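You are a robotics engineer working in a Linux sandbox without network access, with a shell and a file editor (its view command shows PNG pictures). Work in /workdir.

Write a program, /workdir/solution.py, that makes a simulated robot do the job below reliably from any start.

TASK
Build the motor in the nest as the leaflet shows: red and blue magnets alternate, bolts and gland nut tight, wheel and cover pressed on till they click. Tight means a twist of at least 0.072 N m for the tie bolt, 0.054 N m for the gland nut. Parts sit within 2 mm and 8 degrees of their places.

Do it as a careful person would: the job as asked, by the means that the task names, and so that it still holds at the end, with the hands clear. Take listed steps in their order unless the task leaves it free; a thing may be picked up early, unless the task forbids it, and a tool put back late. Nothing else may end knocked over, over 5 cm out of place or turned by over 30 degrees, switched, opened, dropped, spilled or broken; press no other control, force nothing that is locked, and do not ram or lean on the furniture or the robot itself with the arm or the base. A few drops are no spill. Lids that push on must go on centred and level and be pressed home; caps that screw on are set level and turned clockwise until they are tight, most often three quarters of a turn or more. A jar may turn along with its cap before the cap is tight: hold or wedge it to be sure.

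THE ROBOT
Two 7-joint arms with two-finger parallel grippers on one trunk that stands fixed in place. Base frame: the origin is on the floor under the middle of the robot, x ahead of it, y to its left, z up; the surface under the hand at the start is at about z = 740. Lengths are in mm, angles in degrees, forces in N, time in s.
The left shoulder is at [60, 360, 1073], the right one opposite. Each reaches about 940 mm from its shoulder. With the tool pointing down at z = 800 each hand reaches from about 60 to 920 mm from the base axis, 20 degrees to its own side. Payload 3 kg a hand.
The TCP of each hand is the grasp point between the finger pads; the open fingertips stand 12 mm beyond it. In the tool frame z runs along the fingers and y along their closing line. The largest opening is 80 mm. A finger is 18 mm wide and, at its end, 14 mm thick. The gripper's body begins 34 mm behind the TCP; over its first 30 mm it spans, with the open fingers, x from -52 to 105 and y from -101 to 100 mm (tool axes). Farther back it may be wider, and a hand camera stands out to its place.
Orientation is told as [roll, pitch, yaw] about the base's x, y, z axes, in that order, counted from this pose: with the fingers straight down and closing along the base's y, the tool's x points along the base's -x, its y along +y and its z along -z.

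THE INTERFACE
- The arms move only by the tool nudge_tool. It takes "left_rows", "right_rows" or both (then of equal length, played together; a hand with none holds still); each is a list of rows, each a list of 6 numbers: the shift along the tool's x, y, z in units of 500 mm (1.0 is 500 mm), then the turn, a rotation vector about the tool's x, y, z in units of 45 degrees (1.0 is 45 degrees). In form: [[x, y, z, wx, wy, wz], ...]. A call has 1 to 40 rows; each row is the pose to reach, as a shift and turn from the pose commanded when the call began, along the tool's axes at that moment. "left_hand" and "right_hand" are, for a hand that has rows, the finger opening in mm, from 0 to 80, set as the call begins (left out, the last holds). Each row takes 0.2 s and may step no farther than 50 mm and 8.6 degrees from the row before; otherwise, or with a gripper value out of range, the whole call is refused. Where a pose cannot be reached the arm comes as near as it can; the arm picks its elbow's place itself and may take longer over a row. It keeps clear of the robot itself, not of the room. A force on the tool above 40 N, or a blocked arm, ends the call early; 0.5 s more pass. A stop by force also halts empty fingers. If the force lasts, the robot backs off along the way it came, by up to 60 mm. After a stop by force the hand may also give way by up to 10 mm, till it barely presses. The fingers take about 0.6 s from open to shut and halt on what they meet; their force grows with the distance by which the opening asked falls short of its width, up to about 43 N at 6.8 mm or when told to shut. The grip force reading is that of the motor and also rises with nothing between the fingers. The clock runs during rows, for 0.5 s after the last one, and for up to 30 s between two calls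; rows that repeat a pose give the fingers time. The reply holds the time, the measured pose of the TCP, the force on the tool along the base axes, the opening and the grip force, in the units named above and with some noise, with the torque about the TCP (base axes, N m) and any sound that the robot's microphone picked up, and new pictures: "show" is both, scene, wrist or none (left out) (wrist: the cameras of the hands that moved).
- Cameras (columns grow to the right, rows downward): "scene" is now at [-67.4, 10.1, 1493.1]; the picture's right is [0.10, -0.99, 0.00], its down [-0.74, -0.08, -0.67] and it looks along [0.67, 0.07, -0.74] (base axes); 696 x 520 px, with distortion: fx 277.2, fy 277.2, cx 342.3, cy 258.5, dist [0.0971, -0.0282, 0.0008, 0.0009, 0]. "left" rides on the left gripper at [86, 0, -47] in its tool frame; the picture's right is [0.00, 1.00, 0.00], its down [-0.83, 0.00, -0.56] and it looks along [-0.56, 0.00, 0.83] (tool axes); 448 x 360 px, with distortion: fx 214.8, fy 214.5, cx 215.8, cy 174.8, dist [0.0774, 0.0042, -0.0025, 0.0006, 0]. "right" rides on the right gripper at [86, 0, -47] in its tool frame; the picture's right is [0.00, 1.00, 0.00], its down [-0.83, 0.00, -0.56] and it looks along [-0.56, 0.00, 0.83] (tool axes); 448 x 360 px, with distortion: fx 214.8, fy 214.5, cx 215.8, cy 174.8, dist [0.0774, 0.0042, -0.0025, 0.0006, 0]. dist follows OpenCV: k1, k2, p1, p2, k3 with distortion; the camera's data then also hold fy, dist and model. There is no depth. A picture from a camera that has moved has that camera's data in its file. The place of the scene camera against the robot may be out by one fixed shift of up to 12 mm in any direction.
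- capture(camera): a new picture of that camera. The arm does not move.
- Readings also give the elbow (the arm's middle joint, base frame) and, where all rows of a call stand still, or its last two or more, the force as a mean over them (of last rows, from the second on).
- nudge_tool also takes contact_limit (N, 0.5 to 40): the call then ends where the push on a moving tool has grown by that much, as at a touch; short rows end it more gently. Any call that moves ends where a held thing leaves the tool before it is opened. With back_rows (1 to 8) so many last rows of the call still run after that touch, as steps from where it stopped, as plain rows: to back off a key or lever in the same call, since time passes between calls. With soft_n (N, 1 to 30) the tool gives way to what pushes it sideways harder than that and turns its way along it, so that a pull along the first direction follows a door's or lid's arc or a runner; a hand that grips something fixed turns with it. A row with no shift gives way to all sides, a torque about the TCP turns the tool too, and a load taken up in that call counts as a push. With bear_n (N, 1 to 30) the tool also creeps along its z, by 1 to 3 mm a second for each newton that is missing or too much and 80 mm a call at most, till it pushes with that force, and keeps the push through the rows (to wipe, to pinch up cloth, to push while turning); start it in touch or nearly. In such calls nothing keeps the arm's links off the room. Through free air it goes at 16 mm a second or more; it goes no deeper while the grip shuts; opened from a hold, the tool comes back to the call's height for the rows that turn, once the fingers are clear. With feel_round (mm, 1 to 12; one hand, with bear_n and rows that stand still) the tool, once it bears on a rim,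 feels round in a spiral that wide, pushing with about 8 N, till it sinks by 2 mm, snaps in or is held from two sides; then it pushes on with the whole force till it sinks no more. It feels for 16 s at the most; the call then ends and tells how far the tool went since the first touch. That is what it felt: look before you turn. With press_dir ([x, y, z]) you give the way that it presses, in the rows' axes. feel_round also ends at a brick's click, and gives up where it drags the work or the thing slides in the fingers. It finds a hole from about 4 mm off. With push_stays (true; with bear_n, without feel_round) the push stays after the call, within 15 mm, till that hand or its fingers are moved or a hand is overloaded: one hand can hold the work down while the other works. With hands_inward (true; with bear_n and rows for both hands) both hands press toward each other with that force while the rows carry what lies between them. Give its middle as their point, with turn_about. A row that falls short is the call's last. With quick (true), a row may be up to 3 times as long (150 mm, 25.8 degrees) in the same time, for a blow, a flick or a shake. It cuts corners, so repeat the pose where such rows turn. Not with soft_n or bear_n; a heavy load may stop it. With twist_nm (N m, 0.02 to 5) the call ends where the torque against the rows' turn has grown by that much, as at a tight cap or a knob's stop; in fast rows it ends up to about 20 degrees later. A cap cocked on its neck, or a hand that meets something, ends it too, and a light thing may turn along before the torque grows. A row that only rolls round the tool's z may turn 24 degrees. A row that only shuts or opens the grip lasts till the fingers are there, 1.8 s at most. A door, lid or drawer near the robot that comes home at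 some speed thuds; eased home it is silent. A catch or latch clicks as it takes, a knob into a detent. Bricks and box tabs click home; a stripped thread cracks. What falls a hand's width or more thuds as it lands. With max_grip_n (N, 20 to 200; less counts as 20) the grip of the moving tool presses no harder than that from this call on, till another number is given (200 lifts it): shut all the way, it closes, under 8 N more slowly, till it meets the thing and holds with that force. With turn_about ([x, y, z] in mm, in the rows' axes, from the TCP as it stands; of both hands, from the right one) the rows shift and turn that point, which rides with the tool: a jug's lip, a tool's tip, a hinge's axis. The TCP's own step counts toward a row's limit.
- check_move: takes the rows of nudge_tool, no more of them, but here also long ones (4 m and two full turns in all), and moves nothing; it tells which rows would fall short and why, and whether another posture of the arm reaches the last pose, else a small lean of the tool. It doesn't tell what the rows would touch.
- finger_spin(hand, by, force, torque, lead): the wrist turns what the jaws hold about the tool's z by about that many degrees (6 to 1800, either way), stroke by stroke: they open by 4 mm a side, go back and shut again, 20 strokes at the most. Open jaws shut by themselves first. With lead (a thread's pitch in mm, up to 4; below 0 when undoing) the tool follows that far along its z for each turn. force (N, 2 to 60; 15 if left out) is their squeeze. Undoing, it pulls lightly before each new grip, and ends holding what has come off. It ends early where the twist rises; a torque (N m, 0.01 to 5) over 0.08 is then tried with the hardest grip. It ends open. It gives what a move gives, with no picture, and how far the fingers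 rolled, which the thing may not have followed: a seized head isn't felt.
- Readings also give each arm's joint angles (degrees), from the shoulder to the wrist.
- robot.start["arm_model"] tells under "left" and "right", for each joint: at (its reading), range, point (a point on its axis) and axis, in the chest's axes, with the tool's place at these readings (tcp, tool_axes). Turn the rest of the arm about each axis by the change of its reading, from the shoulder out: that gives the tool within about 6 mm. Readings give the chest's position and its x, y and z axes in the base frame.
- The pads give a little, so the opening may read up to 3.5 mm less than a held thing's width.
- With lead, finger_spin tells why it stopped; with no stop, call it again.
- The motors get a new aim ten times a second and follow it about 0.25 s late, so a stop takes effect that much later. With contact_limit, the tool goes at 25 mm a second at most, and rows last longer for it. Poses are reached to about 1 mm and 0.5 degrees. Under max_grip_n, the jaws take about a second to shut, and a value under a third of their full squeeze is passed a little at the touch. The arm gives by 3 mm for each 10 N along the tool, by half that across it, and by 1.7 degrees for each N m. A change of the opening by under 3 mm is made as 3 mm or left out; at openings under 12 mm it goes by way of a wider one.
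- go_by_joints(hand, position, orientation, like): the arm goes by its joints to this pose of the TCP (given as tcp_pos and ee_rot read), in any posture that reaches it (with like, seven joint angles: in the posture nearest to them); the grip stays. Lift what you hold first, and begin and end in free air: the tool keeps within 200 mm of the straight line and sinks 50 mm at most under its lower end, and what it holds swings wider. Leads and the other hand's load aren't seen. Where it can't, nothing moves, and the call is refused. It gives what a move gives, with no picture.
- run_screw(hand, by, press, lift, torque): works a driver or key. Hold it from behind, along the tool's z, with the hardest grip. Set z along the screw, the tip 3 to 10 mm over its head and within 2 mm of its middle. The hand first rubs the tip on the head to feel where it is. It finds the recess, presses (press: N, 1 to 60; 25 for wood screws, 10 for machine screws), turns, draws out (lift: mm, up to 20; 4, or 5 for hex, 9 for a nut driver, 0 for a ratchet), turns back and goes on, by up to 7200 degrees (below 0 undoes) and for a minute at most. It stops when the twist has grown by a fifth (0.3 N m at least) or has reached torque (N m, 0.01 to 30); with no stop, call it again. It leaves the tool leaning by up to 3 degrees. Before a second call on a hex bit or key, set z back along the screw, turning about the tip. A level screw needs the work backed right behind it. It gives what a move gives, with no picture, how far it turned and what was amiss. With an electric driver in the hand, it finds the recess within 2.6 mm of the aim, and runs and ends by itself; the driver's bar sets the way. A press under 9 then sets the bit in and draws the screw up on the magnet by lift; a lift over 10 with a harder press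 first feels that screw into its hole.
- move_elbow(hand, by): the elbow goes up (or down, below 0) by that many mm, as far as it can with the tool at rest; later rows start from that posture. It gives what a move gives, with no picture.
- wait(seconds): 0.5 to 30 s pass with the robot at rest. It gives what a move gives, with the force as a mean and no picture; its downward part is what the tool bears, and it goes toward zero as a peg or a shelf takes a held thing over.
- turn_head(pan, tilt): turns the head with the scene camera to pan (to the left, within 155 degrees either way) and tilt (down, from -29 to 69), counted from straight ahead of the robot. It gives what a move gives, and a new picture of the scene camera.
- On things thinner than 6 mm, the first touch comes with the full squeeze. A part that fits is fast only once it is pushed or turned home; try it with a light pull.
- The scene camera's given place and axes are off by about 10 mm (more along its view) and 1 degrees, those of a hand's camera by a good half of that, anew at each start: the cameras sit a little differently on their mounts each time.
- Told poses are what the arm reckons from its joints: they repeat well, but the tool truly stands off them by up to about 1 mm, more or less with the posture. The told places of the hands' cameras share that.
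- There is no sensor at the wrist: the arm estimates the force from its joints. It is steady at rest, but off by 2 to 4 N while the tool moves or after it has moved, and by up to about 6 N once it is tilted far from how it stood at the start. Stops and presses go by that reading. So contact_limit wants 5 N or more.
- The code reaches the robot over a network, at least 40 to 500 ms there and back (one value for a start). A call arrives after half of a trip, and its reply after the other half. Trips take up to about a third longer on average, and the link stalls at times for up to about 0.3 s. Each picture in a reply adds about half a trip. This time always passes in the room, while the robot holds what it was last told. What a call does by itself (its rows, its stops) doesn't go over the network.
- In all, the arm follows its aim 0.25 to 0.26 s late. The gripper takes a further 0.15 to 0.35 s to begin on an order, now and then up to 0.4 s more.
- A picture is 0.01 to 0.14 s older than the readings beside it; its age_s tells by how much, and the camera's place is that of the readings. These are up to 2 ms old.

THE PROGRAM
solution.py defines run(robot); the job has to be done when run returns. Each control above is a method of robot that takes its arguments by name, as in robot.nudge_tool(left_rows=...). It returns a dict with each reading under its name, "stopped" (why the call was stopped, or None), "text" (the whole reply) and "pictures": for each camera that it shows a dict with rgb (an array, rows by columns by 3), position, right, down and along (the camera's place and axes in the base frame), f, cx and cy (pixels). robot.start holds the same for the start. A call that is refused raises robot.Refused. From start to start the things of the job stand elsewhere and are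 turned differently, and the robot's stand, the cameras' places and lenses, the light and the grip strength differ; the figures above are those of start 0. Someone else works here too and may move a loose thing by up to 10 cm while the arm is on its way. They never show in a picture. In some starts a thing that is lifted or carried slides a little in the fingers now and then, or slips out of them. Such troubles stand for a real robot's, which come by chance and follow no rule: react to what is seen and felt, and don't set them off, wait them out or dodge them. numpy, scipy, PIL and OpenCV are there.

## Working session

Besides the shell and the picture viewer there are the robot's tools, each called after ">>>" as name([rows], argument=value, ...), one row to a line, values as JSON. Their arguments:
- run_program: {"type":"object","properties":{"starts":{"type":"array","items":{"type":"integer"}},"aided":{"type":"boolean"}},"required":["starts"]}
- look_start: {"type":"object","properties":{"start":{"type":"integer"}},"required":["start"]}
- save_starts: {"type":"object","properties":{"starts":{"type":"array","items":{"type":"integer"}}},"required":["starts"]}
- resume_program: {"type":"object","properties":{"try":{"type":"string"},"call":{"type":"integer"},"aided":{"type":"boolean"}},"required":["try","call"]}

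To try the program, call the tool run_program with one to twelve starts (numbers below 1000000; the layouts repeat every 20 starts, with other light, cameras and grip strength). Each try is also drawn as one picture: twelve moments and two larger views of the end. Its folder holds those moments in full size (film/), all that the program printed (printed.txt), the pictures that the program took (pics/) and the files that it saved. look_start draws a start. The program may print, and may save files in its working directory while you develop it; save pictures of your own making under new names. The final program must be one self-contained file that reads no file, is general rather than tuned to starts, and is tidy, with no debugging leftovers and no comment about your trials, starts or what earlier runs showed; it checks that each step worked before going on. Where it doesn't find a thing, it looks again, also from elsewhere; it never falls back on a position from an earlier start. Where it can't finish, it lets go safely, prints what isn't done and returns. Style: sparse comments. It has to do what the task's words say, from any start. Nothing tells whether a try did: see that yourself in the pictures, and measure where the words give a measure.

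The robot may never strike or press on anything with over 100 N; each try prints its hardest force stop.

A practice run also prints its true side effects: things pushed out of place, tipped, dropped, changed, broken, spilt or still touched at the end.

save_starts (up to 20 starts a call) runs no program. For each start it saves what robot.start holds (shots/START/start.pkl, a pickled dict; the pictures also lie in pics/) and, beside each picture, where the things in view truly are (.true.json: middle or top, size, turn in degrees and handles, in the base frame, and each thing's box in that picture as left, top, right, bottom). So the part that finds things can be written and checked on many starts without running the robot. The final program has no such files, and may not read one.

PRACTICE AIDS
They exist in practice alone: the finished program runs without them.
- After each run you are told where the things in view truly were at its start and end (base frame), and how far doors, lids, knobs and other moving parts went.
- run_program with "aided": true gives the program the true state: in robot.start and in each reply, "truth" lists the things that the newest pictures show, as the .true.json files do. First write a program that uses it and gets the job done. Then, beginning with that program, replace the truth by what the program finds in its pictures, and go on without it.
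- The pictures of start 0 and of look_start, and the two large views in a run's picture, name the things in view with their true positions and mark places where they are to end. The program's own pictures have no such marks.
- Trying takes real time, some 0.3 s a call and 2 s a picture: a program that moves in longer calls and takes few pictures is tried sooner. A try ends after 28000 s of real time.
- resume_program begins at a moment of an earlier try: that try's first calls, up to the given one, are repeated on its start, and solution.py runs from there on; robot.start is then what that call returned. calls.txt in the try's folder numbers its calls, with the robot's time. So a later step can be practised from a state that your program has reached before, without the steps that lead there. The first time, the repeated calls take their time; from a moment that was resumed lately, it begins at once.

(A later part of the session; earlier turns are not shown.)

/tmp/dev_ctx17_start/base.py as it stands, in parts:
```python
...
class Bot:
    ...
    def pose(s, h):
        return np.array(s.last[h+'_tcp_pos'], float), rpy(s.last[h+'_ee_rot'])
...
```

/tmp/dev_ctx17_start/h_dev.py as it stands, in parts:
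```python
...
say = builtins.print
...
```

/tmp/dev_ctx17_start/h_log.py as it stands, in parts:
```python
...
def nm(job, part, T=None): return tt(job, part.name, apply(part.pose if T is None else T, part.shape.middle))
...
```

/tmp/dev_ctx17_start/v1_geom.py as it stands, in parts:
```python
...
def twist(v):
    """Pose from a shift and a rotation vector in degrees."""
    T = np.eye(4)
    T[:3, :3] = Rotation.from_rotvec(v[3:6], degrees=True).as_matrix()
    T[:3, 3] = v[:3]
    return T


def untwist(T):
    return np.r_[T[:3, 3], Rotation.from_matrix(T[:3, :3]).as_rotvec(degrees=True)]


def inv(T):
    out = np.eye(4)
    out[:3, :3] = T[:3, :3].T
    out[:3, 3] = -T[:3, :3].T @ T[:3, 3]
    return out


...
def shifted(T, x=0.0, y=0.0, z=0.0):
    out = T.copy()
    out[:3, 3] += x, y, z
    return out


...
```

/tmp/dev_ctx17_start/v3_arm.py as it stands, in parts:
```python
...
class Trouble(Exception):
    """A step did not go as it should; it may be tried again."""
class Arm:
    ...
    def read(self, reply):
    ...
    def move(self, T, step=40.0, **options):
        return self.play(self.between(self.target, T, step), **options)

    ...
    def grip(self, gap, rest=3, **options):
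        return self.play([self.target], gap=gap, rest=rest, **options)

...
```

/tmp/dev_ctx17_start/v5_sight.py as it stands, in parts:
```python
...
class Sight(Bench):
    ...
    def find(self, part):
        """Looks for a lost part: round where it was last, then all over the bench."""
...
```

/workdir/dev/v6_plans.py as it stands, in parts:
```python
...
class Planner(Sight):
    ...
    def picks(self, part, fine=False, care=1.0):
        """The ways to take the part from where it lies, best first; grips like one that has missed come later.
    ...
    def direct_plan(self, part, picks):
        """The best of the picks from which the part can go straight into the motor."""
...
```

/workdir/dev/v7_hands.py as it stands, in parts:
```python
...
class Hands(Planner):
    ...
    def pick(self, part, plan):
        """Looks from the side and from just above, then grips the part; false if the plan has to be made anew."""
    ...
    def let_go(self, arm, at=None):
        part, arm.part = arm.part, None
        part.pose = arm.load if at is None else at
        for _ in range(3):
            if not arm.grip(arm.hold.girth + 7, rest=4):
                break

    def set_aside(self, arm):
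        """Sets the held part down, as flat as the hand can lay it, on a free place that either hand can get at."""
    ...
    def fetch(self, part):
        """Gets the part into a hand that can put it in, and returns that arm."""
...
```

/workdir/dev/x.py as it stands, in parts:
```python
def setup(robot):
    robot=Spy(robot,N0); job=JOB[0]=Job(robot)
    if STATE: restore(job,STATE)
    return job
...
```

>>> run_program(starts=[452,453,454,455,456,457,458,459,460,461], aided=true)

```text
start 452: the program ran to its end; ended at 1576 s after 465 calls; force stops 0; side effects: none; picture: runs/047_start452/film.png
truly, at the start (base frame, mm): front flange middle [606.0, 318.0, 747.0], turned -53.0 degrees; wound stator middle [489.0, 80.0, 766.0], turned 163.0 degrees; rear shield middle [494.0, 512.0, 752.0], turned 138.0 degrees; slotted rotor middle [522.0, 272.0, 797.0], turned 104.0 degrees; sealed bearing middle [700.0, 311.0, 761.0], turned -90.0 degrees; sealed bearing middle [700.0, 369.0, 761.0], turned -90.0 degrees; balance ring middle [700.0, 427.0, 761.0], turned -90.0 degrees; preload washer middle [700.0, 485.0, 758.0], turned -90.0 degrees; red magnet middle [570.0, -16.0, 759.0], turned -90.0 degrees; blue magnet middle [570.0, -88.0, 759.0], turned -90.0 degrees; red magnet middle [570.0, -52.0, 759.0], turned -90.0 degrees; blue magnet middle [570.0, -124.0, 759.0], turned -90.0 degrees; hall board middle [585.0, -210.0, 761.0], turned -90.0 degrees; tie bolt middle [725.0, 9.0, 779.0], turned -90.0 degrees; tie bolt middle [725.0, -27.0, 779.0], turned -90.0 degrees; tie bolt middle [725.0, -63.0, 779.0], turned -90.0 degrees
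truly, at the end (base frame, mm): front flange middle [620.0, 100.0, 784.0], turned -1.0 degrees; wound stator middle [617.0, 100.0, 814.0], turned -91.0 degrees; rear shield middle [620.0, 99.0, 849.0], turned 89.0 degrees; tie bolt middle [644.0, 123.0, 819.0], turned -136.0 degrees; tie bolt middle [597.0, 124.0, 819.0], turned 101.0 degrees; tie bolt middle [596.0, 77.0, 819.0], turned -142.0 degrees; tie bolt middle [643.0, 76.0, 819.0], turned 125.0 degrees; encoder cover middle [620.0, 99.0, 866.0], turned 119.0 degrees; gland nut middle [620.0, 99.0, 885.0], turned -171.0 degrees; cross screwdriver middle [720.0, -294.0, 841.0], turned -90.0 degrees; electric cross screwdriver middle [722.0, -206.0, 899.0], turned -90.0 degrees
truly, parts that move: way bar (green end pushed in: it drives in; red: o slides from -5 (shut) to 5 (open) mm: 5 at the start, 5 to 5 on the way, 5 at the end; electric cross screwdriver shaft turns from 0 (shut) to 360 (open) degrees: 0 at the start, 0 to 0 on the way, 0 at the end
drops: flange, balance ring, stator, bolt 3, gland nut | flips: 
end [] t=1576

start 453: the program ran to its end; ended at 1691 s after 489 calls; force stops 0; side effects: none; picture: runs/047_start453/film.png
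truly, at the start (base frame, mm): front flange middle [522.0, 256.0, 747.0], turned 145.0 degrees; wound stator middle [797.0, 451.0, 766.0], turned -37.0 degrees; rear shield middle [582.0, 368.0, 752.0], turned -123.0 degrees; slotted rotor middle [477.0, 159.0, 797.0], turned -33.0 degrees; sealed bearing middle [700.0, 311.0, 761.0], turned -90.0 degrees; sealed bearing middle [700.0, 369.0, 761.0], turned -90.0 degrees; balance ring middle [700.0, 427.0, 761.0], turned -90.0 degrees; preload washer middle [700.0, 485.0, 758.0], turned -90.0 degrees; red magnet middle [570.0, -16.0, 759.0], turned -90.0 degrees; blue magnet middle [570.0, -88.0, 759.0], turned -90.0 degrees; red magnet middle [570.0, -52.0, 759.0], turned -90.0 degrees; blue magnet middle [570.0, -124.0, 759.0], turned -90.0 degrees; hall board middle [585.0, -210.0, 761.0], turned -90.0 degrees; tie bolt middle [725.0, 9.0, 779.0], turned -90.0 degrees; tie bolt middle [725.0, -27.0, 779.0], turned -90.0 degrees; tie bolt middle [725.0, -63.0, 779.0], turned -90.0 degrees
truly, at the end (base frame, mm): front flange middle [620.0, 100.0, 784.0], turned -179.0 degrees; wound stator middle [617.0, 100.0, 814.0], turned -90.0 degrees; rear shield middle [620.0, 100.0, 849.0], turned -88.0 degrees; tie bolt middle [643.0, 124.0, 819.0], turned 36.0 degrees; tie bolt middle [596.0, 123.0, 819.0], turned 99.0 degrees; tie bolt middle [597.0, 76.0, 819.0], turned 150.0 degrees; tie bolt middle [644.0, 77.0, 819.0], turned 122.0 degrees; encoder cover middle [620.0, 100.0, 866.0], turned -123.0 degrees; gland nut middle [620.0, 100.0, 885.0], turned 46.0 degrees; cross screwdriver middle [720.0, -294.0, 841.0], turned -90.0 degrees; electric cross screwdriver middle [720.0, -205.0, 899.0], turned -90.0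 degrees
truly, parts that move: way bar (green end pushed in: it drives in; red: o slides from -5 (shut) to 5 (open) mm: 5 at the start, 5 to 5 on the way, 5 at the end; electric cross screwdriver shaft turns from 0 (shut) to 360 (open) degrees: 0 at the start, 0 to 0 on the way, 0 at the end
drops: magnet 4, stator, cover | flips: stator
end [] t=1691

start 454: the program ran to its end; ended at 2512 s after 719 calls; force stops 0; side effects: none; picture: runs/047_start454/film.png
truly, at the start (base frame, mm): front flange middle [508.0, 1.0, 747.0], turned -64.0 degrees; wound stator middle [778.0, 342.0, 766.0], turned 19.0 degrees; rear shield middle [410.0, -9.0, 752.0], turned 140.0 degrees; slotted rotor middle [432.0, 333.0, 797.0], turned 156.0 degrees; sealed bearing middle [700.0, 211.0, 761.0], turned -90.0 degrees; sealed bearing middle [700.0, 269.0, 761.0], turned -90.0 degrees; balance ring middle [700.0, 327.0, 761.0], turned -88.0 degrees; preload washer middle [700.0, 385.0, 758.0], turned -90.0 degrees; red magnet middle [570.0, -116.0, 759.0], turned -90.0 degrees; blue magnet middle [570.0, -188.0, 759.0], turned -90.0 degrees; red magnet middle [570.0, -152.0, 759.0], turned -90.0 degrees; blue magnet middle [570.0, -224.0, 759.0], turned -90.0 degrees; hall board middle [585.0, -310.0, 761.0], turned -90.0 degrees; tie bolt middle [725.0, -91.0, 779.0], turned -90.0 degrees; tie bolt middle [725.0, -127.0, 779.0], turned -90.0 degrees; tie bolt middle [725.0, -163.0, 779.0], turned -90.0 degrees
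truly, at the end (base frame, mm): front flange middle [620.0, 0.0, 784.0], turned -90.0 degrees; wound stator middle [617.0, 1.0, 814.0], turned -91.0 degrees; rear shield middle [620.0, 1.0, 849.0], turned 180.0 degrees; tie bolt middle [644.0, 23.0, 819.0], turned -121.0 degrees; tie bolt middle [597.0, 24.0, 819.0], turned 110.0 degrees; tie bolt middle [596.0, -23.0, 819.0], turned -16.0 degrees; tie bolt middle [643.0, -24.0, 819.0], turned 58.0 degrees; encoder wheel middle [620.0, 0.0, 864.0], turned 40.0 degrees; encoder cover middle [620.0, 1.0, 866.0], turned 123.0 degrees; gland nut middle [620.0, 1.0, 885.0], turned 56.0 degrees; electric cross screwdriver middle [723.0, -307.0, 899.0], turned -90.0 degrees; cross screwdriver middle [720.0, -394.0, 841.0], turned -90.0 degrees; way bar (green end pushed in: it drives in; red: o middle [717.0, -307.0, 849.0], slid to 5.0 (shut -5.0, open 5.0)
truly, parts that move: way bar (green end pushed in: it drives in; red: o slides from -5 (shut) to 5 (open) mm: 5 at the start, 5 to 5 on the way, 5 at the end; electric cross screwdriver shaft turns from 0 (shut) to 360 (open) degrees: 0 at the start, 0 to 0 on the way, 0 at the end
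drops: front bearing, magnet 4, bolt 3, bolt 4 | flips: stator
end [] t=2512

start 455: the program ran to its end; ended at 1380 s after 324 calls; force stops 0; side effects: none; picture: runs/047_start455/film.png
truly, at the start (base frame, mm): front flange middle [640.0, -159.0, 747.0], turned 136.0 degrees; wound stator middle [774.0, 341.0, 766.0], turned 104.0 degrees; rear shield middle [627.0, 240.0, 752.0], turned -179.0 degrees; slotted rotor middle [623.0, 464.0, 797.0], turned -156.0 degrees; sealed bearing middle [700.0, 211.0, 761.0], turned -90.0 degrees; sealed bearing middle [700.0, 269.0, 761.0], turned -90.0 degrees; balance ring middle [700.0, 327.0, 761.0], turned -90.0 degrees; preload washer middle [700.0, 385.0, 758.0], turned -90.0 degrees; red magnet middle [570.0, -116.0, 759.0], turned -90.0 degrees; blue magnet middle [570.0, -188.0, 759.0], turned -90.0 degrees; red magnet middle [570.0, -152.0, 759.0], turned -90.0 degrees; blue magnet middle [570.0, -224.0, 759.0], turned -90.0 degrees; hall board middle [585.0, -310.0, 761.0], turned -90.0 degrees; tie bolt middle [725.0, -91.0, 779.0], turned -90.0 degrees; tie bolt middle [725.0, -127.0, 779.0], turned -90.0 degrees; tie bolt middle [725.0, -163.0, 779.0], turned -90.0 degrees
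truly, at the end (base frame, mm): front flange middle [620.0, 0.0, 784.0], turned 180.0 degrees; wound stator middle [774.0, 341.0, 766.0], turned 104.0 degrees; rear shield middle [629.0, 240.0, 752.0], turned 176.0 degrees; slotted rotor middle [629.0, 246.0, 775.0], turned 178.0 degrees; sealed bearing middle [620.0, 0.0, 788.0], turned -106.0 degrees; sealed bearing middle [700.0, 269.0, 761.0], turned -90.0 degrees; balance ring middle [700.0, 327.0, 761.0], turned -90.0 degrees; preload washer middle [700.0, 385.0, 758.0], turned -90.0 degrees; red magnet middle [570.0, -116.0, 759.0], turned -90.0 degrees; blue magnet middle [570.0, -188.0, 759.0], turned -90.0 degrees; red magnet middle [570.0, -152.0, 759.0], turned -90.0 degrees; blue magnet middle [570.0, -224.0, 759.0], turned -90.0 degrees; hall board middle [585.0, -310.0, 761.0], turned -90.0 degrees; tie bolt middle [725.0, -163.0, 779.0], turned -90.0 degrees; tie bolt middle [725.0, -199.0, 779.0], turned -90.0 degrees; encoder wheel middle [378.0, -287.0, 745.0], turned 149.0 degrees
drops: flange, rotor, stator, washer, bolt 1 | flips: 
FAILED rotor t=1376
end ['rotor'] t=1380

start 456: the program ran to its end; ended at 2221 s after 637 calls; force stops 0; side effects: none; picture: runs/047_start456/film.png
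truly, at the start (base frame, mm): front flange middle [412.0, 68.0, 747.0], turned -48.0 degrees; wound stator middle [429.0, -134.0, 766.0], turned 120.0 degrees; rear shield middle [508.0, 291.0, 752.0], turned -47.0 degrees; slotted rotor middle [725.0, 112.0, 797.0], turned 91.0 degrees; sealed bearing middle [650.0, 161.0, 761.0], turned -90.0 degrees; sealed bearing middle [650.0, 219.0, 761.0], turned -90.0 degrees; balance ring middle [650.0, 277.0, 761.0], turned -90.0 degrees; preload washer middle [650.0, 335.0, 758.0], turned -90.0 degrees; red magnet middle [520.0, -166.0, 759.0], turned -90.0 degrees; blue magnet middle [520.0, -238.0, 759.0], turned -90.0 degrees; red magnet middle [520.0, -202.0, 759.0], turned -90.0 degrees; blue magnet middle [520.0, -274.0, 759.0], turned -90.0 degrees; hall board middle [535.0, -360.0, 761.0], turned -90.0 degrees; tie bolt middle [675.0, -141.0, 779.0], turned -90.0 degrees; tie bolt middle [675.0, -177.0, 779.0], turned -90.0 degrees; tie bolt middle [675.0, -213.0, 779.0], turned -90.0 degrees
truly, at the end (base frame, mm): front flange middle [570.0, -50.0, 784.0], turned 0.0 degrees; wound stator middle [567.0, -51.0, 814.0], turned -90.0 degrees; rear shield middle [570.0, -51.0, 849.0], turned -90.0 degrees; slotted rotor middle [570.0, -51.0, 809.0], turned 90.0 degrees; preload washer middle [570.0, -51.0, 846.0], turned 71.0 degrees; hall board middle [569.0, -50.0, 858.0], turned -90.0 degrees; tie bolt middle [593.0, -27.0, 819.0], turned -104.0 degrees; tie bolt middle [546.0, -27.0, 819.0], turned -155.0 degrees; tie bolt middle [546.0, -74.0, 819.0], turned 137.0 degrees; tie bolt middle [593.0, -74.0, 819.0], turned 125.0 degrees; encoder wheel middle [570.0, -51.0, 864.0], turned 159.0 degrees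; encoder cover middle [570.0, -51.0, 866.0], turned 130.0 degrees; gland nut middle [570.0, -51.0, 885.0], turned 70.0 degrees; electric cross screwdriver middle [672.0, -356.0, 899.0], turned -90.0 degrees; cross screwdriver middle [670.0, -444.0, 841.0], turned -90.0 degrees; way bar (green end pushed in: it drives in; red: o middle [666.0, -357.0, 849.0], slid to 5.0 (shut -5.0, open 5.0)
truly, parts that move: way bar (green end pushed in: it drives in; red: o slides from -5 (shut) to 5 (open) mm: 5 at the start, 5 to 5 on the way, 5 at the end; electric cross screwdriver shaft turns from 0 (shut) to 360 (open) degrees: 0 at the start, 0 to 0 on the way, 0 at the end
drops: flange, front bearing, stator, washer, shield, bolt 1, bolt 2, cover | flips: 
end [] t=2221

start 457: the program ran to its end; ended at 2301 s after 636 calls; force stops 1, the hardest at 40 N; side effects: none; picture: runs/047_start457/film.png
truly, at the start (base frame, mm): front flange middle [599.0, 475.0, 747.0], turned 33.0 degrees; wound stator middle [578.0, 301.0, 766.0], turned -71.0 degrees; rear shield middle [519.0, 179.0, 752.0], turned 71.0 degrees; slotted rotor middle [765.0, 254.0, 797.0], turned -22.0 degrees; sealed bearing middle [700.0, 361.0, 761.0], turned -90.0 degrees; sealed bearing middle [700.0, 419.0, 761.0], turned -90.0 degrees; balance ring middle [700.0, 477.0, 761.0], turned -90.0 degrees; preload washer middle [700.0, 535.0, 758.0], turned -90.0 degrees; red magnet middle [570.0, 34.0, 759.0], turned -90.0 degrees; blue magnet middle [570.0, -38.0, 759.0], turned -90.0 degrees; red magnet middle [570.0, -2.0, 759.0], turned -90.0 degrees; blue magnet middle [570.0, -74.0, 759.0], turned -90.0 degrees; hall board middle [585.0, -160.0, 761.0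], turned -90.0 degrees; tie bolt middle [725.0, 59.0, 779.0], turned -90.0 degrees; tie bolt middle [725.0, 23.0, 779.0], turned -90.0 degrees; tie bolt middle [725.0, -13.0, 779.0], turned -90.0 degrees
truly, at the end (base frame, mm): front flange middle [620.0, 150.0, 784.0], turned 0.0 degrees; wound stator middle [618.0, 149.0, 814.0], turned -91.0 degrees; rear shield middle [619.0, 150.0, 849.0], turned 90.0 degrees; tie bolt middle [644.0, 173.0, 819.0], turned 169.0 degrees; tie bolt middle [597.0, 173.0, 819.0], turned 112.0 degrees; tie bolt middle [596.0, 126.0, 819.0], turned 82.0 degrees; encoder cover middle [619.0, 150.0, 866.0], turned -50.0 degrees; gland nut middle [619.0, 150.0, 885.0], turned 47.0 degrees; cross screwdriver middle [720.0, -244.0, 841.0], turned -90.0 degrees
truly, parts that move: way bar (green end pushed in: it drives in; red: o slides from -5 (shut) to 5 (open) mm: 5 at the start, 5 to 5 on the way, 5 at the end; electric cross screwdriver shaft turns from 0 (shut) to 360 (open) degrees: 0 at the start, 0 to 0 on the way, 0 at the end
drops: stator, washer, bolt 1, bolt 3, bolt 4 | flips: 
end [] t=2301

start 458: the program ran to its end; ended at 3205 s after 868 calls; force stops 0; side effects: none; picture: runs/047_start458/film.png
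truly, at the start (base frame, mm): front flange middle [567.0, 583.0, 747.0], turned -62.0 degrees; wound stator middle [472.0, 69.0, 766.0], turned 175.0 degrees; rear shield middle [748.0, 504.0, 752.0], turned -163.0 degrees; slotted rotor middle [666.0, 193.0, 801.0], turned 47.0 degrees; sealed bearing middle [650.0, 311.0, 761.0], turned -90.0 degrees; sealed bearing middle [650.0, 369.0, 761.0], turned -90.0 degrees; balance ring middle [650.0, 427.0, 761.0], turned -90.0 degrees; preload washer middle [650.0, 485.0, 758.0], turned -90.0 degrees; red magnet middle [520.0, -16.0, 759.0], turned -90.0 degrees; blue magnet middle [520.0, -88.0, 759.0], turned -90.0 degrees; red magnet middle [520.0, -52.0, 759.0], turned -90.0 degrees; blue magnet middle [520.0, -124.0, 759.0], turned -90.0 degrees; hall board middle [535.0, -210.0, 761.0], turned -90.0 degrees; tie bolt middle [675.0, 9.0, 779.0], turned -90.0 degrees; tie bolt middle [675.0, -27.0, 779.0], turned -90.0 degrees; tie bolt middle [675.0, -63.0, 779.0], turned -90.0 degrees
truly, at the end (base frame, mm): front flange middle [570.0, 100.0, 784.0], turned -90.0 degrees; wound stator middle [568.0, 100.0, 814.0], turned -91.0 degrees; rear shield middle [570.0, 99.0, 849.0], turned 180.0 degrees; tie bolt middle [594.0, 123.0, 819.0], turned 133.0 degrees; tie bolt middle [547.0, 123.0, 819.0], turned 37.0 degrees; tie bolt middle [547.0, 76.0, 819.0], turned 62.0 degrees; tie bolt middle [594.0, 76.0, 819.0], turned 131.0 degrees; encoder wheel middle [570.0, 99.0, 864.0], turned -80.0 degrees; encoder cover middle [570.0, 99.0, 866.0], turned -178.0 degrees; gland nut middle [570.0, 99.0, 885.0], turned 140.0 degrees; cross screwdriver middle [670.0, -294.0, 841.0], turned -90.0 degrees; electric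 cross screwdriver middle [668.0, -206.0, 899.0], turned -90.0 degrees; way bar (green end pushed in: it drives in; red: o middle [664.0, -207.0, 848.0], slid to 5.0 (shut -5.0, open 5.0)
truly, parts that move: electric cross screwdriver shaft turns from 0 (shut) to 360 (open) degrees: -0 at the start, -6477.3 to -0 on the way, -6477.3 at the end; way bar (green end pushed in: it drives in; red: o slides from -5 (shut) to 5 (open) mm: 5 at the start, 5 to 5 on the way, 5 at the end
drops: balance ring, shield, bolt 1, bolt 2, bolt 3, cover | flips: stator
end [] t=3205

start 459: the program ran to its end; ended at 1596 s after 471 calls; force stops 1, the hardest at 40 N; side effects: none; picture: runs/047_start459/film.png
truly, at the start (base frame, mm): front flange middle [848.0, 358.0, 747.0], turned 18.0 degrees; wound stator middle [444.0, -18.0, 766.0], turned 124.0 degrees; rear shield middle [767.0, 179.0, 752.0], turned -5.0 degrees; slotted rotor middle [726.0, 14.0, 797.0], turned 109.0 degrees; sealed bearing middle [700.0, 211.0, 761.0], turned -90.0 degrees; sealed bearing middle [700.0, 269.0, 761.0], turned -90.0 degrees; balance ring middle [700.0, 327.0, 761.0], turned -90.0 degrees; preload washer middle [700.0, 385.0, 758.0], turned -90.0 degrees; red magnet middle [570.0, -116.0, 759.0], turned -90.0 degrees; blue magnet middle [570.0, -188.0, 759.0], turned -90.0 degrees; red magnet middle [570.0, -152.0, 759.0], turned -90.0 degrees; blue magnet middle [570.0, -224.0, 759.0], turned -90.0 degrees; hall board middle [585.0, -310.0, 761.0], turned -90.0 degrees; tie bolt middle [725.0, -91.0, 779.0], turned -90.0 degrees; tie bolt middle [725.0, -127.0, 779.0], turned -90.0 degrees; tie bolt middle [725.0, -163.0, 779.0], turned -90.0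 degrees
truly, at the end (base frame, mm): front flange middle [620.0, 0.0, 784.0], turned 0.0 degrees; wound stator middle [618.0, -1.0, 814.0], turned -90.0 degrees; rear shield middle [620.0, -1.0, 849.0], turned -1.0 degrees; tie bolt middle [644.0, 23.0, 819.0], turned 49.0 degrees; tie bolt middle [597.0, 23.0, 819.0], turned 91.0 degrees; tie bolt middle [597.0, -24.0, 819.0], turned 152.0 degrees; tie bolt middle [644.0, -24.0, 819.0], turned -45.0 degrees; encoder wheel middle [620.0, 0.0, 864.0], turned -53.0 degrees; encoder cover middle [620.0, -1.0, 866.0], turned 95.0 degrees; gland nut middle [620.0, -1.0, 885.0], turned 27.0 degrees; electric cross screwdriver middle [722.0, -307.0, 899.0], turned -90.0 degrees; cross screwdriver middle [720.0, -394.0, 841.0], turned -90.0 degrees; way bar (green end pushed in: it drives in; red: o middle [716.0, -307.0, 849.0], slid to 5.0 (shut -5.0, open 5.0)
truly, parts that move: way bar (green end pushed in: it drives in; red: o slides from -5 (shut) to 5 (open) mm: 5 at the start, 5 to 5 on the way, 5 at the end; electric cross screwdriver shaft turns from 0 (shut) to 360 (open) degrees: -6653.5 at the start, -6653.5 to -6653.5 on the way, -6653.5 at the end
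drops: stator, washer, bolt 2 | flips: 
end [] t=1596

start 460: the program ran to its end; ended at 1917 s after 552 calls; force stops 2, the hardest at 40 N; side effects: none; picture: runs/047_start460/film.png
truly, at the start (base frame, mm): front flange middle [596.0, 248.0, 747.0], turned -81.0 degrees; wound stator middle [731.0, 636.0, 766.0], turned -71.0 degrees; rear shield middle [785.0, 540.0, 752.0], turned 77.0 degrees; slotted rotor middle [476.0, 78.0, 797.0], turned -7.0 degrees; sealed bearing middle [700.0, 361.0, 761.0], turned -90.0 degrees; sealed bearing middle [700.0, 419.0, 761.0], turned -90.0 degrees; balance ring middle [700.0, 477.0, 761.0], turned -90.0 degrees; preload washer middle [700.0, 535.0, 758.0], turned -90.0 degrees; red magnet middle [570.0, 34.0, 759.0], turned -90.0 degrees; blue magnet middle [570.0, -38.0, 759.0], turned -90.0 degrees; red magnet middle [570.0, -2.0, 759.0], turned -90.0 degrees; blue magnet middle [570.0, -74.0, 759.0], turned -90.0 degrees; hall board middle [585.0, -160.0, 761.0], turned -90.0 degrees; tie bolt middle [725.0, 59.0, 779.0], turned -90.0 degrees; tie bolt middle [725.0, 23.0, 779.0], turned -90.0 degrees; tie bolt middle [725.0, -13.0, 779.0], turned -90.0 degrees
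truly, at the end (base frame, mm): front flange middle [620.0, 150.0, 784.0], turned -89.0 degrees; wound stator middle [617.0, 150.0, 814.0], turned -89.0 degrees; rear shield middle [620.0, 151.0, 849.0], turned 91.0 degrees; preload washer middle [686.0, 505.0, 749.0], turned -172.0 degrees; tie bolt middle [643.0, 174.0, 819.0], turned -108.0 degrees; tie bolt middle [596.0, 173.0, 819.0], turned 115.0 degrees; tie bolt middle [597.0, 126.0, 819.0], turned -148.0 degrees; tie bolt middle [644.0, 127.0, 819.0], turned -108.0 degrees; encoder wheel middle [620.0, 150.0, 864.0], turned 34.0 degrees; encoder cover middle [620.0, 151.0, 866.0], turned -157.0 degrees; gland nut middle [620.0, 151.0, 885.0], turned 83.0 degrees; cross screwdriver middle [720.0, -244.0, 841.0], turned -90.0 degrees
truly, parts that move: way bar (green end pushed in: it drives in; red: o slides from -5 (shut) to 5 (open) mm: 5 at the start, 5 to 5 on the way, 5 at the end; electric cross screwdriver shaft turns from 0 (shut) to 360 (open) degrees: 0 at the start, 0 to 0 on the way, 0 at the end
drops: magnet 2, magnet 3, washer, bolt 4 | flips: 
FAILED washer t=1045
end ['washer'] t=1917

start 461: the program ran to its end; ended at 2249 s after 607 calls; force stops 0; side effects: none; picture: runs/047_start461/film.png
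truly, at the start (base frame, mm): front flange middle [503.0, -61.0, 747.0], turned -89.0 degrees; wound stator middle [666.0, 546.0, 766.0], turned 24.0 degrees; rear shield middle [635.0, 359.0, 752.0], turned 159.0 degrees; slotted rotor middle [659.0, 242.0, 797.0], turned -158.0 degrees; sealed bearing middle [750.0, 311.0, 761.0], turned -90.0 degrees; sealed bearing middle [750.0, 369.0, 761.0], turned -90.0 degrees; balance ring middle [750.0, 427.0, 761.0], turned -90.0 degrees; preload washer middle [750.0, 485.0, 758.0], turned -90.0 degrees; red magnet middle [620.0, -16.0, 759.0], turned -90.0 degrees; blue magnet middle [620.0, -88.0, 759.0], turned -90.0 degrees; red magnet middle [620.0, -52.0, 759.0], turned -90.0 degrees; blue magnet middle [620.0, -124.0, 759.0], turned -90.0 degrees; hall board middle [635.0, -210.0, 761.0], turned -90.0 degrees; tie bolt middle [775.0, 9.0, 779.0], turned -90.0 degrees; tie bolt middle [775.0, -27.0, 779.0], turned -90.0 degrees; tie bolt middle [775.0, -63.0, 779.0], turned -90.0 degrees
truly, at the end (base frame, mm): front flange middle [670.0, 100.0, 784.0], turned 0.0 degrees; wound stator middle [667.0, 100.0, 814.0], turned -90.0 degrees; rear shield middle [669.0, 100.0, 849.0], turned 180.0 degrees; tie bolt middle [693.0, 123.0, 819.0], turned 176.0 degrees; tie bolt middle [646.0, 123.0, 819.0], turned 50.0 degrees; tie bolt middle [646.0, 76.0, 819.0], turned 149.0 degrees; tie bolt middle [693.0, 76.0, 819.0], turned 136.0 degrees; encoder cover middle [669.0, 100.0, 866.0], turned 106.0 degrees; gland nut middle [669.0, 100.0, 885.0], turned 87.0 degrees
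truly, parts that move: way bar (green end pushed in: it drives in; red: o slides from -5 (shut) to 5 (open) mm: 5 at the start, 5 to 5 on the way, 5 at the end; electric cross screwdriver shaft turns from 0 (shut) to 360 (open) degrees: 0 at the start, 0 to 0 on the way, 0 at the end
drops: flange, rotor, washer | flips: 
FAILED washer t=1413
end ['washer'] t=2248
```

```bash
cd /workdir/runs; for s in 460 461; do echo "=========== $s"; awk '/== fit washer/{p=1} /== fit shield/{p=0} p' 047_start$s/log.txt | grep -v "^##" | sed -E 's/\[ ?-?[0-9. -]{20,}\]//' | cut -c1-170 | head -48; done
```

```text
=========== 460
== fit washer t=841
   confirm v265 True 0.93  (80.9,384.4,17.0 y0.0 t0.1) TRUE[80, 384, 18] z17..19 y-90 t0
   confirm v266 True 0.76  (80.6,384.5,17.0 y0.0 t0.3) TRUE[80, 384, 18] z17..19 y-90 t0
   confirm v266 True 0.81  (80.8,384.5,17.1 y0.0 t0.3) TRUE[80, 384, 18] z17..19 y-90 t0
   gripped left (-0.2,-0.1,7.1 y15.0 t179.9) lean 0 cost 2 gap 22.3 j 
DROPPED washer row 4 of 23 at (63.7,300.2,44.3 y-9.1 t0.5)
   recognise v279 134 0.82 (67.3,342.6,7.9 y-0.2 t0.1) TRUE[67, 342, 9] z8..10 y-144 t0
   FOUND washer (67.3,342.6,8.0 y-0.2 t0.1) TRUE[67, 342, 9] z8..10 y-144 t0
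   confirm v283 True 0.92  (67.5,342.4,8.0 y-0.2 t0.0) TRUE[67, 342, 9] z8..10 y-144 t0
   confirm v284 True 0.87  (67.0,343.0,8.0 y-0.2 t0.3) TRUE[67, 342, 9] z8..10 y-144 t0
   confirm v284 True 0.86  (67.5,342.6,7.6 y-0.2 t0.3) TRUE[67, 342, 9] z8..10 y-144 t0
   gripped left (0.1,-0.1,12.6 y-40.0 t179.9) lean 0 cost 14 gap 22.0 j 
   [291 ] row 5 (left): the held thing left the tool
the washer slipped out of the left hand
   confirm v297 False 0.21  (81.1,383.7,17.0 y0.0 t0.0) TRUE[76, 352, 9] z8..10 y-148 t0
   confirm v297 True 0.76  (165.3,389.2,0.7 y76.7 t0.2) TRUE[165, 389, 12] z0..23 y77 t0
   recognise v299 124 0.97 (76.4,352.4,7.9 y-0.1 t0.1) TRUE[76, 352, 9] z8..10 y-148 t0
   FOUND washer (76.4,352.4,8.0 y-0.1 t0.1) TRUE[76, 352, 9] z8..10 y-148 t0
   confirm v303 True 0.98  (76.2,352.5,8.0 y-0.1 t0.1) TRUE[76, 352, 9] z8..10 y-148 t0
   confirm v304 True 0.91  (76.1,352.4,8.0 y-0.1 t0.2) TRUE[76, 352, 9] z8..10 y-148 t0
   confirm v304 True 0.91  (76.2,352.5,8.0 y-0.1 t0.2) TRUE[76, 352, 9] z8..10 y-148 t0
   [307 ] row 1 (left): the force on the tool passed its limit at 40 N (the readings are from after the stop)
the washer was not gripped well
   confirm v316 True 0.98  (70.5,356.7,8.0 y-0.1 t0.3) TRUE[70, 356, 9] z8..10 y-155 t0
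   confirm v317 True 0.97  (70.5,356.7,8.0 y-0.1 t0.3) TRUE[70, 356, 9] z8..10 y-155 t0
   confirm v318 True 0.91  (70.3,356.6,8.0 y-0.1 t0.5) TRUE[70, 356, 9] z8..10 y-155 t0
   confirm v318 True 0.91  (70.4,356.7,8.0 y-0.1 t0.5) TRUE[70, 356, 9] z8..10 y-155 t0
   [321 ] row 1 (left): the force on the tool passed its limit at 40 N (the readings are from after the stop)
the washer was not gripped well
   confirm v331 True 0.98  (70.4,357.9,8.1 y-0.1 t0.5) TRUE[70, 357, 9] z8..10 y-156 t0
   confirm v332 True 0.87  (70.2,357.1,8.1 y-0.1 t0.8) TRUE[70, 357, 9] z8..10 y-156 t0
   confirm v332 True 0.85  (70.5,357.8,7.8 y-0.1 t0.6) TRUE[70, 357, 9] z8..10 y-156 t0
   gripped left (0.0,0.2,12.5 y80.0 t179.9) lean 1 cost 15 gap 22.0 j 
   [336 ] row 2 (left): the held thing left the tool
the washer slipped out of the left hand
== withdraw  t=1045
=========== 461
== fit washer t=1000
   confirm v292 True 0.95  (80.7,385.0,17.0 y-0.0 t0.1) TRUE[80, 385, 18] z17..19 y-90 t0
   confirm v293 True 0.81  (79.6,384.8,17.0 y0.0 t0.2) TRUE[80, 385, 18] z17..19 y-90 t0
   confirm v293 True 0.82  (80.7,384.9,16.9 y0.0 t0.1) TRUE[80, 385, 18] z17..19 y-90 t0
   gripped left (0.0,0.0,7.1 y15.0 t179.8) lean 0 cost 3 gap 22.1 j 
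DROPPED washer row 5 of 22 at (57.2,274.5,44.6 y-8.3 t0.4)
   confirm v302 True 0.83  (-34.4,259.1,0.5 y68.6 t0.3) TRUE[-35, 259, 12] z0..23 y159 t0
   recognise v304 194 0.82 (61.6,301.4,7.9 y-0.0 t0.0) TRUE[61, 301, 9] z8..10 y-95 t0
   FOUND washer (61.6,301.4,8.0 y-0.0 t0.0) TRUE[61, 301, 9] z8..10 y-95 t0
   confirm v307 True 0.76  (62.2,301.5,8.0 y-0.0 t0.1) TRUE[61, 301, 9] z8..10 y-95 t0
   confirm v308 True 0.89  (61.9,301.6,7.9 y-0.0 t0.0) TRUE[61, 301, 9] z8..10 y-95 t0
   confirm v308 True 0.83  (61.7,301.6,8.0 y-0.0 t0.1) TRUE[61, 301, 9] z8..10 y-95 t0
   gripped left (-0.4,0.0,13.1 y0.0 t180.0) lean 0 cost 13 gap 22.1 j 
   in hand v312 0.63 0  load (0.5,-0.7,133.3 y-29.6 t0.6) TRUE[-3, 1, 136] z135..137 y-140 t1
   [314 ] row 1 (left): touch
   lowered to 18.6 (1.4,-0.4,123.6 y-30.1 t0.5) force [-0.9 -0.5  0.1]
   sunk [ 1.1 -0.5  8.8]
the fingers did not shut over the washer
   [324 ] row 4 (left): touch
   pressed 15.0
   inspect v329 True 0.6  | rival 0.64 (-0.8,1.7,104.8 y0.0 t7.8) TRUE[-1, 0, 116] z106..127 y-133 t40 | base (-0.6,0.4,13.0 y-87.0 t0.1)
the washer does not sit in its place
   confirm v330 True 0.61  (2.0,6.0,120.1 y3.0 t0.1) TRUE[-1, 0, 116] z106..127 y-133 t40
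   confirm v331 True 0.71  (2.4,7.1,120.0 y3.0 t0.1) TRUE[-1, 0, 116] z106..127 y-133 t40
   confirm v332 False 0.23  (1.3,9.0,120.0 y3.0 t0.2) TRUE[-1, 0, 116] z106..127 y-133 t40
the washer is not where it was
   confirm v336 True 0.68  (20.2,-89.0,1.2 y-0.0 t0.2) TRUE[20, -89, 16] z0..33 y152 t0
   recognise v343 2 0.0 (-52.6,-188.7,27.6 y-96.2 t90.2) 
   recognise v365 2 0.03 (-43.6,-3.7,17.6 y176.4 t89.9) TRUE[-1, 0, 116] z106..127 y-133 t40
   recognise v370 1 0.01 (-42.4,13.4,17.6 y172.5 t90.0) 
   recognise v377 10 0.03 (-51.5,-105.5,27.6 y-106.1 t90.0) 
   recognise v399 43 0.27 (-45.5,-8.4,17.6 y5.4 t90.0) 
the washer was not found
== withdraw  t=1413
```

```bash
cd /workdir/runs; awk '/== fit rotor/{p=1} p' 047_start455/log.txt | grep -v "^##" | sed -E 's/\[ ?-?[0-9. -]{20,}\]//' | cut -c1-150 | head -44; grep -A3 "== fit bolt 4" 047_start457/log.txt | head -1;  awk '/== fit bolt 4/{p=1} /== put_away/{p=0} p' 047_start457/log.txt | grep -E "inspect|==" | cut -c1-200
```

```text
== fit rotor t=473
   confirm v140 True 0.74  (4.3,462.7,-0.2 y23.6 t0.5) TRUE[4, 465, 57] z0..115 y-156 t0
   confirm v141 True 0.64  (4.9,463.0,-0.5 y23.6 t0.2) TRUE[4, 465, 57] z0..115 y-156 t0
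   confirm v141 True 0.68  (4.5,463.0,-0.3 y23.6 t0.3) TRUE[4, 465, 57] z0..115 y-156 t0
   gripped left (-0.5,0.1,93.8 y-15.0 t179.9) lean 0 cost 2 gap 9.0 j 
DROPPED rotor row 7 of 23 at (2.5,305.0,44.0 y15.6 t0.3)
   confirm v150 True 0.59  (9.4,240.1,0.3 y-3.8 t0.4) TRUE[10, 241, 12] z0..23 y176 t0
   redness -0.0
   redness 0.07
   recognise v152 159 0.04 (33.4,347.9,26.2 y-98.4 t89.9) 
   redness 0.1
   redness 0.2
   recognise v156 20 0.02 (-18.1,249.4,29.5 y3.3 t89.4) TRUE[10, 247, 35] z-6..76 y178 t114
   redness -0.0
   redness 0.01
   recognise v160 21 0.02 (4.1,133.2,23.9 y136.2 t89.4) 
   redness 0.07
   redness 0.12
   recognise v168 139 0.08 (24.0,315.0,101.3 y-119.5 t135.8) TRUE[10, 247, 35] z-6..76 y178 t114
   redness 0.01
   redness 0.14
   recognise v192 148 0.06 (-22.7,225.7,25.2 y58.9 t89.8) TRUE[10, 247, 35] z-6..76 y178 t114
   redness 0.04
   redness -0.0
   recognise v196 32 0.02 (-6.6,266.5,28.9 y-85.9 t90.2) TRUE[10, 247, 35] z-6..76 y178 t114
   redness 0.11
   redness 0.0
   recognise v200 13 0.01 (-2.5,32.7,56.1 y-139.8 t90.1) 
   redness 0.0
   redness 0.28
   recognise v205 6 0.01 (15.5,7.7,60.0 y179.1 t88.4) 
   redness 0.09
   redness 0.12
   recognise v209 24 0.03 (-18.0,255.1,69.0 y135.3 t114.5) TRUE[10, 247, 35] z-6..76 y178 t114
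   redness 0.16
   redness 0.05
   recognise v235 145 0.07 (-2.4,258.6,12.0 y123.8 t20.6) TRUE[10, 247, 35] z-6..76 y178 t114
   redness -0.0
   redness 0.12
   recognise v239 47 0.01 (-99.7,18.6,56.4 y-15.3 t89.9) 
   redness 0.06
   redness -0.0
   recognise v244 29 0.02 (-6.0,266.2,28.6 y-87.5 t89.8) TRUE[10, 247, 35] z-6..76 y178 t114
   redness 0.11
== fit bolt 4 t=1557
== fit bolt 4 t=1557
   inspect v549 True 0.72 [ 0.66 -0.18 -0.42 -0.3  -0.05 -0.01] | rival 0.53 (20.5,-31.1,47.9 y-44.6 t8.3) TRUE[24, -23, 82] z47..117 y61 t0 | base (-0.4,-0.1,97.5 y90.3 t0.4)
== tighten bolt 1 t=1898
== tighten bolt 2 t=1954
== tighten bolt 3 t=1986
== tighten bolt 4 t=2016
```

```bash
cd /workdir/runs; grep -l "WASHER\|washer" ../dev/x[3-8].py; for f in 0[34]*/log.txt; do awk -v f=$f '/DROPPED washer|washer slipped/{p=1} /== fit shield|== withdraw/{p=0} p&&/FOUND washer|gripped|40 N|left the tool|in hand|lowered|pressed|inspect|washer (was|did|does|is)/{print substr(f,1,12), $0}' $f; done | sed -E 's/\[ ?-?[0-9. -]{20,}\]//; s/\(the readings.*//; s/ j $//; s/\| rival.*//' | grep -E "FOUND|gripped|40 N|left the tool|inspect" | cut -c1-118 | tail -75
```

```text
../dev/x6.py
../dev/x7.py
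../dev/x8.py
041_start384    gripped left (-0.8,0.2,12.2 y-15.0 t179.8) lean 1 cost 14 gap 21.8
041_start384    inspect v331 True 0.77  
041_start388    FOUND washer (62.5,299.7,7.9 y-0.0 t0.1) TRUE[62, 300, 9] z8..10 y-97 t0
041_start388    gripped left (-0.2,-0.3,13.3 y60.0 t180.0) lean 0 cost 14 gap 22.0
041_start388    inspect v295 True 0.7  
041_start393    FOUND washer (32.3,273.0,0.1 y-0.1 t0.0) TRUE[32, 272, 1] z0..2 y-28 t180
041_start393    gripped left (-0.3,-0.0,12.9 y-0.0 t179.8) lean 0 cost 13 gap 21.7
041_start393    inspect v266 True 0.8  
041_start396    FOUND washer (75.5,361.6,8.0 y-0.0 t0.0) TRUE[75, 362, 9] z8..10 y-94 t0
041_start396 the washer was not gripped well
041_start396 the washer was not gripped well
041_start396 the washer was not gripped well
041_start396 the washer was not gripped well
041_start397    FOUND washer (74.8,356.2,8.4 y30.2 t2.1) TRUE[74, 356, 9] z8..10 y-93 t0
041_start397    gripped left (0.3,0.2,12.7 y30.0 t179.9) lean 2 cost 16 gap 22.0
041_start397    inspect v243 True 0.77  
041_start399    FOUND washer (60.1,292.6,8.0 y0.0 t0.1) TRUE[61, 292, 9] z8..10 y-99 t0
041_start399    gripped left (-0.8,-0.0,12.1 y0.0 t179.9) lean 0 cost 13 gap 22.1
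041_start399    inspect v273 True 0.83  
044_start414    FOUND washer (72.6,318.1,15.6 y-149.3 t36.6) TRUE[72, 318, 16] z6..26 y-171 t40
044_start414    gripped left (-0.1,-0.0,8.6 y0.0 t145.1) lean 2 cost 4 gap 22.6
044_start414    gripped right (0.0,0.2,7.6 y-90.0 t179.8) lean 70 cost 30 gap 21.8
044_start414    inspect v290 True 0.7  
044_start417    FOUND washer (64.2,294.9,8.0 y-0.1 t0.1) TRUE[65, 295, 9] z8..10 y-99 t0
044_start417    gripped left (0.0,0.1,12.7 y70.0 t179.6) lean 0 cost 14 gap 22.0
044_start417    inspect v327 True 0.74  
044_start420    FOUND washer (48.6,281.3,4.2 y-179.8 t20.1) TRUE[48, 282, 5] z-1..11 y-72 t21
044_start420    [243 ] row 3 (left): the force on the tool passed its limit at 40 N 
044_start420    gripped left (-0.2,-0.0,10.2 y0.0 t165.0) lean 6 cost 12 gap 21.8
044_start420    inspect v256 True 0.77  
044_start421    FOUND washer (40.8,281.8,0.0 y0.0 t0.1) TRUE[41, 283, 1] z0..2 y-60 t180
044_start421    gripped left (0.3,-0.0,12.5 y0.0 t180.0) lean 0 cost 13 gap 22.0
044_start421    inspect v272 True 0.76  
045_start423    FOUND washer (44.5,209.4,0.0 y-0.1 t0.1) TRUE[45, 209, 1] z0..2 y-140 t0
045_start423    gripped left (-0.2,0.0,12.8 y0.0 t179.8) lean 1 cost 21 gap 22.0
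045_start423    inspect v395 True 0.77  
045_start424    FOUND washer (65.8,343.4,8.0 y0.1 t0.1) TRUE[66, 344, 9] z8..10 y-103 t0
045_start424    gripped left (0.5,-0.6,12.5 y-50.0 t179.9) lean 0 cost 14 gap 22.0
045_start424    inspect v396 True 0.8  
045_start425    FOUND washer (65.3,306.5,8.1 y179.9 t0.7) TRUE[65, 306, 9] z8..10 y-97 t0
045_start425 the washer was not gripped well
045_start425    gripped left (-0.2,-0.1,12.1 y-140.0 t179.9) lean 0 cost 15 gap 22.0
045_start425    [339 ] row 2 (left): the held thing left the tool
045_start425    FOUND washer (44.2,318.6,0.0 y-0.0 t0.1) TRUE[44, 318, 1] z0..2 y-74 t0
045_start425    [352 ] row 2 (left): the force on the tool passed its limit at 40 N 
045_start425 the washer was not gripped well
045_start425    gripped left (-0.0,0.0,12.4 y-0.0 t179.9) lean 0 cost 14 gap 22.0
045_start425    [367 ] row 2 (left): the held thing left the tool
045_start435    FOUND washer (74.6,353.2,8.0 y-0.1 t0.1) TRUE[74, 353, 9] z8..10 y-95 t0
045_start435    [289 ] row 1 (left): the force on the tool passed its limit at 40 N 
045_start435    gripped left (0.4,-0.4,13.0 y-45.0 t179.7) lean 0 cost 14 gap 22.1
045_start435    gripped left (-0.2,0.2,13.3 y-45.0 t179.8) lean 1 cost 13 gap 22.1
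045_start435    inspect v318 True 0.83  
047_start456    FOUND washer (85.9,414.8,4.2 y117.5 t23.8) TRUE[86, 414, 5] z-2..13 y28 t24
047_start456    gripped left (-2.9,0.0,11.1 y0.0 t164.8) lean 9 cost 19 gap 22.7
047_start456    inspect v316 True 0.78  
047_start457    FOUND washer (75.4,360.2,8.0 y0.0 t0.1) TRUE[75, 361, 9] z8..10 y-94 t0
047_start457    gripped left (0.3,0.3,12.5 y45.0 t179.9) lean 0 cost 14 gap 22.0
047_start457    inspect v308 True 0.78  
047_start459    FOUND washer (46.6,278.6,0.0 y-0.1 t0.2) TRUE[46, 278, 1] z0..2 y-91 t0
047_start459    gripped left (1.1,-0.0,12.6 y-0.0 t179.9) lean 0 cost 13 gap 22.9
047_start459    inspect v254 True 0.75  
047_start460    FOUND washer (67.3,342.6,8.0 y-0.2 t0.1) TRUE[67, 342, 9] z8..10 y-144 t0
047_start460    gripped left (0.1,-0.1,12.6 y-40.0 t179.9) lean 0 cost 14 gap 22.0
047_start460    [291 ] row 5 (left): the held thing left the tool
047_start460    FOUND washer (76.4,352.4,8.0 y-0.1 t0.1) TRUE[76, 352, 9] z8..10 y-148 t0
047_start460    [307 ] row 1 (left): the force on the tool passed its limit at 40 N 
047_start460 the washer was not gripped well
047_start460    [321 ] row 1 (left): the force on the tool passed its limit at 40 N 
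047_start460 the washer was not gripped well
047_start460    gripped left (0.0,0.2,12.5 y80.0 t179.9) lean 1 cost 15 gap 22.0
047_start460    [336 ] row 2 (left): the held thing left the tool
047_start461    FOUND washer (61.6,301.4,8.0 y-0.0 t0.0) TRUE[61, 301, 9] z8..10 y-95 t0
047_start461    gripped left (-0.4,0.0,13.1 y0.0 t180.0) lean 0 cost 13 gap 22.1
047_start461    inspect v329 True 0.6  
```

```bash
cd /workdir/dev; sed -n 40,62p h_dev.py | cut -c1-220; grep "^## state" ../runs/047_start460/log.txt | sed -n 10,15p; cat > x9.py <<'E'
MODE={}
def close_on(job, part, at, plan):
    arm, hold, T = plan.arm, plan.hold, at @ plan.grasp
    arm.move(T, contact_limit=10, rest=2)
    f0=arm.force[2]
    if MODE['dz']: arm.move(T @ pose(z=MODE['dz']), rest=3)
    off = untwist(inv(T) @ arm.tool); f1=arm.force[2]
    stopped = arm.grip(0, rest=7, max_grip_n=MODE['g'])
    MODE['log']=f"off {off[2]:.1f} f {f0:.1f} {f1:.1f} {arm.force[2]:.1f} gap {arm.gap} grip {arm.reply[arm.side+'_grip_force']} {'STOP' if stopped else ''}"
    if not stopped and 20 < arm.gap < 26.5:
        arm.part, arm.hold, part.pose = part, hold, None
        arm.grasp = arm.taken = plan.grasp @ twist(off * (1, 0, 1, 0, 1, 0)); return
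    arm.grip(32); raise Trouble('not gripped')
Hands.close_on=close_on
def run(robot):
  try:
    job=setup(robot); w=job.parts['washer']; arm=job.arms[0]; arm.read(job.robot.start); arm.aim=arm.told.copy(); arm.opening=arm.gap
    w.pose=job.nest@pose(67.3,342.6,8); job.robot.limit=1e9
    for rnd in range(4):
      for dz,g in ((0,20),(1.5,20),(1.5,200),(0,200),(3,20)):
        MODE.update(dz=dz,g=g,log='')
        try:
            if w.lost: job.find(w)
            plan=job.direct_plan(w,job.picks(w)); z=(inv(job.nest)@w.pose)[2,3]
            if not job.pick(w,plan): continue
            a=plan.arm; T=a.target
            a.move(shifted(T,z=30),step=15); a.move(shifted(T,-40,0,30),step=30); a.move(shifted(T,0,0,8),step=30,rest=2,show=True)
            t=nm(job,w,a.load)
            a.move(T if not dz else shifted(T,z=dz),contact_limit=7,rest=2); job.let_go(a); w.pose=shifted(w.pose,z=z-(inv(job.nest)@w.pose)[2,3])
            say(dz,g,f'z{z:.1f}',MODE['log'],'HELD',t[-24:])
        except Trouble as e: say(dz,g,MODE['log'],str(e)[:24])
      if rnd==1:
        try:
            MODE.update(dz=1.5,g=20)
            if w.lost: job.find(w)
            job.set_aside(job.fetch(w))
        except Trouble as e: say('aside',e)
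  except Exception as e: traceback.print_exc(file=_LOG); say('ERR',repr(e))
E
```

```text
def restore(job, d):
    for k, v in d['parts'].items(): job.parts[k].__dict__.update(v)
    job.__dict__.update(d['job'])
    for a, s in zip(job.arms, d['arms']):
        a.__dict__.update(s)
        if a.part: a.part = job.parts[a.part]
        if isinstance(a.hold, dict): h = Hold(1, 1); h.__dict__.update(a.hold); a.hold = h
        a.reply = {}
def truths(job, name, near, within=60):
    return [t for t in job.robot.latest if t['name'].endswith(tn(name)) and np.linalg.norm(np.array(t['centre'][:2]) - near[:2]) < within]
def tt(job, name, near, within=45, rel=None):
    rel = job.nest[:3, 3] if rel is None else rel
    ts = sorted(truths(job, name, near, within), key=lambda t: np.linalg.norm(np.array(t['centre']) - near))[:1]
    return ' '.join(f"TRUE{np.round(np.array(t['centre']) - rel).astype(int).tolist()} z{t['foot_top_z'][0]-740:.0f}..{t['foot_top_z'][1]-740:.0f} y{t['yaw']:.0f} t{t['tilt']}" for t in ts)
def after(cls, name):
    def deco(hook):
        f = getattr(cls, name)
        def g(self, *a, **k):
            r = f(self, *a, **k); hook(self, r, *a, **k); return r
        setattr(cls, name, g)
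    return deco
JOB = [None]
@after(Arm, 'view')
## state 188 t=614 ok
## state 234 t=753 ok
## state 247 t=798 ok
## state 264 t=841 ok
## state 336 t=1045 FAILED
## state 338 t=1051 ok
```

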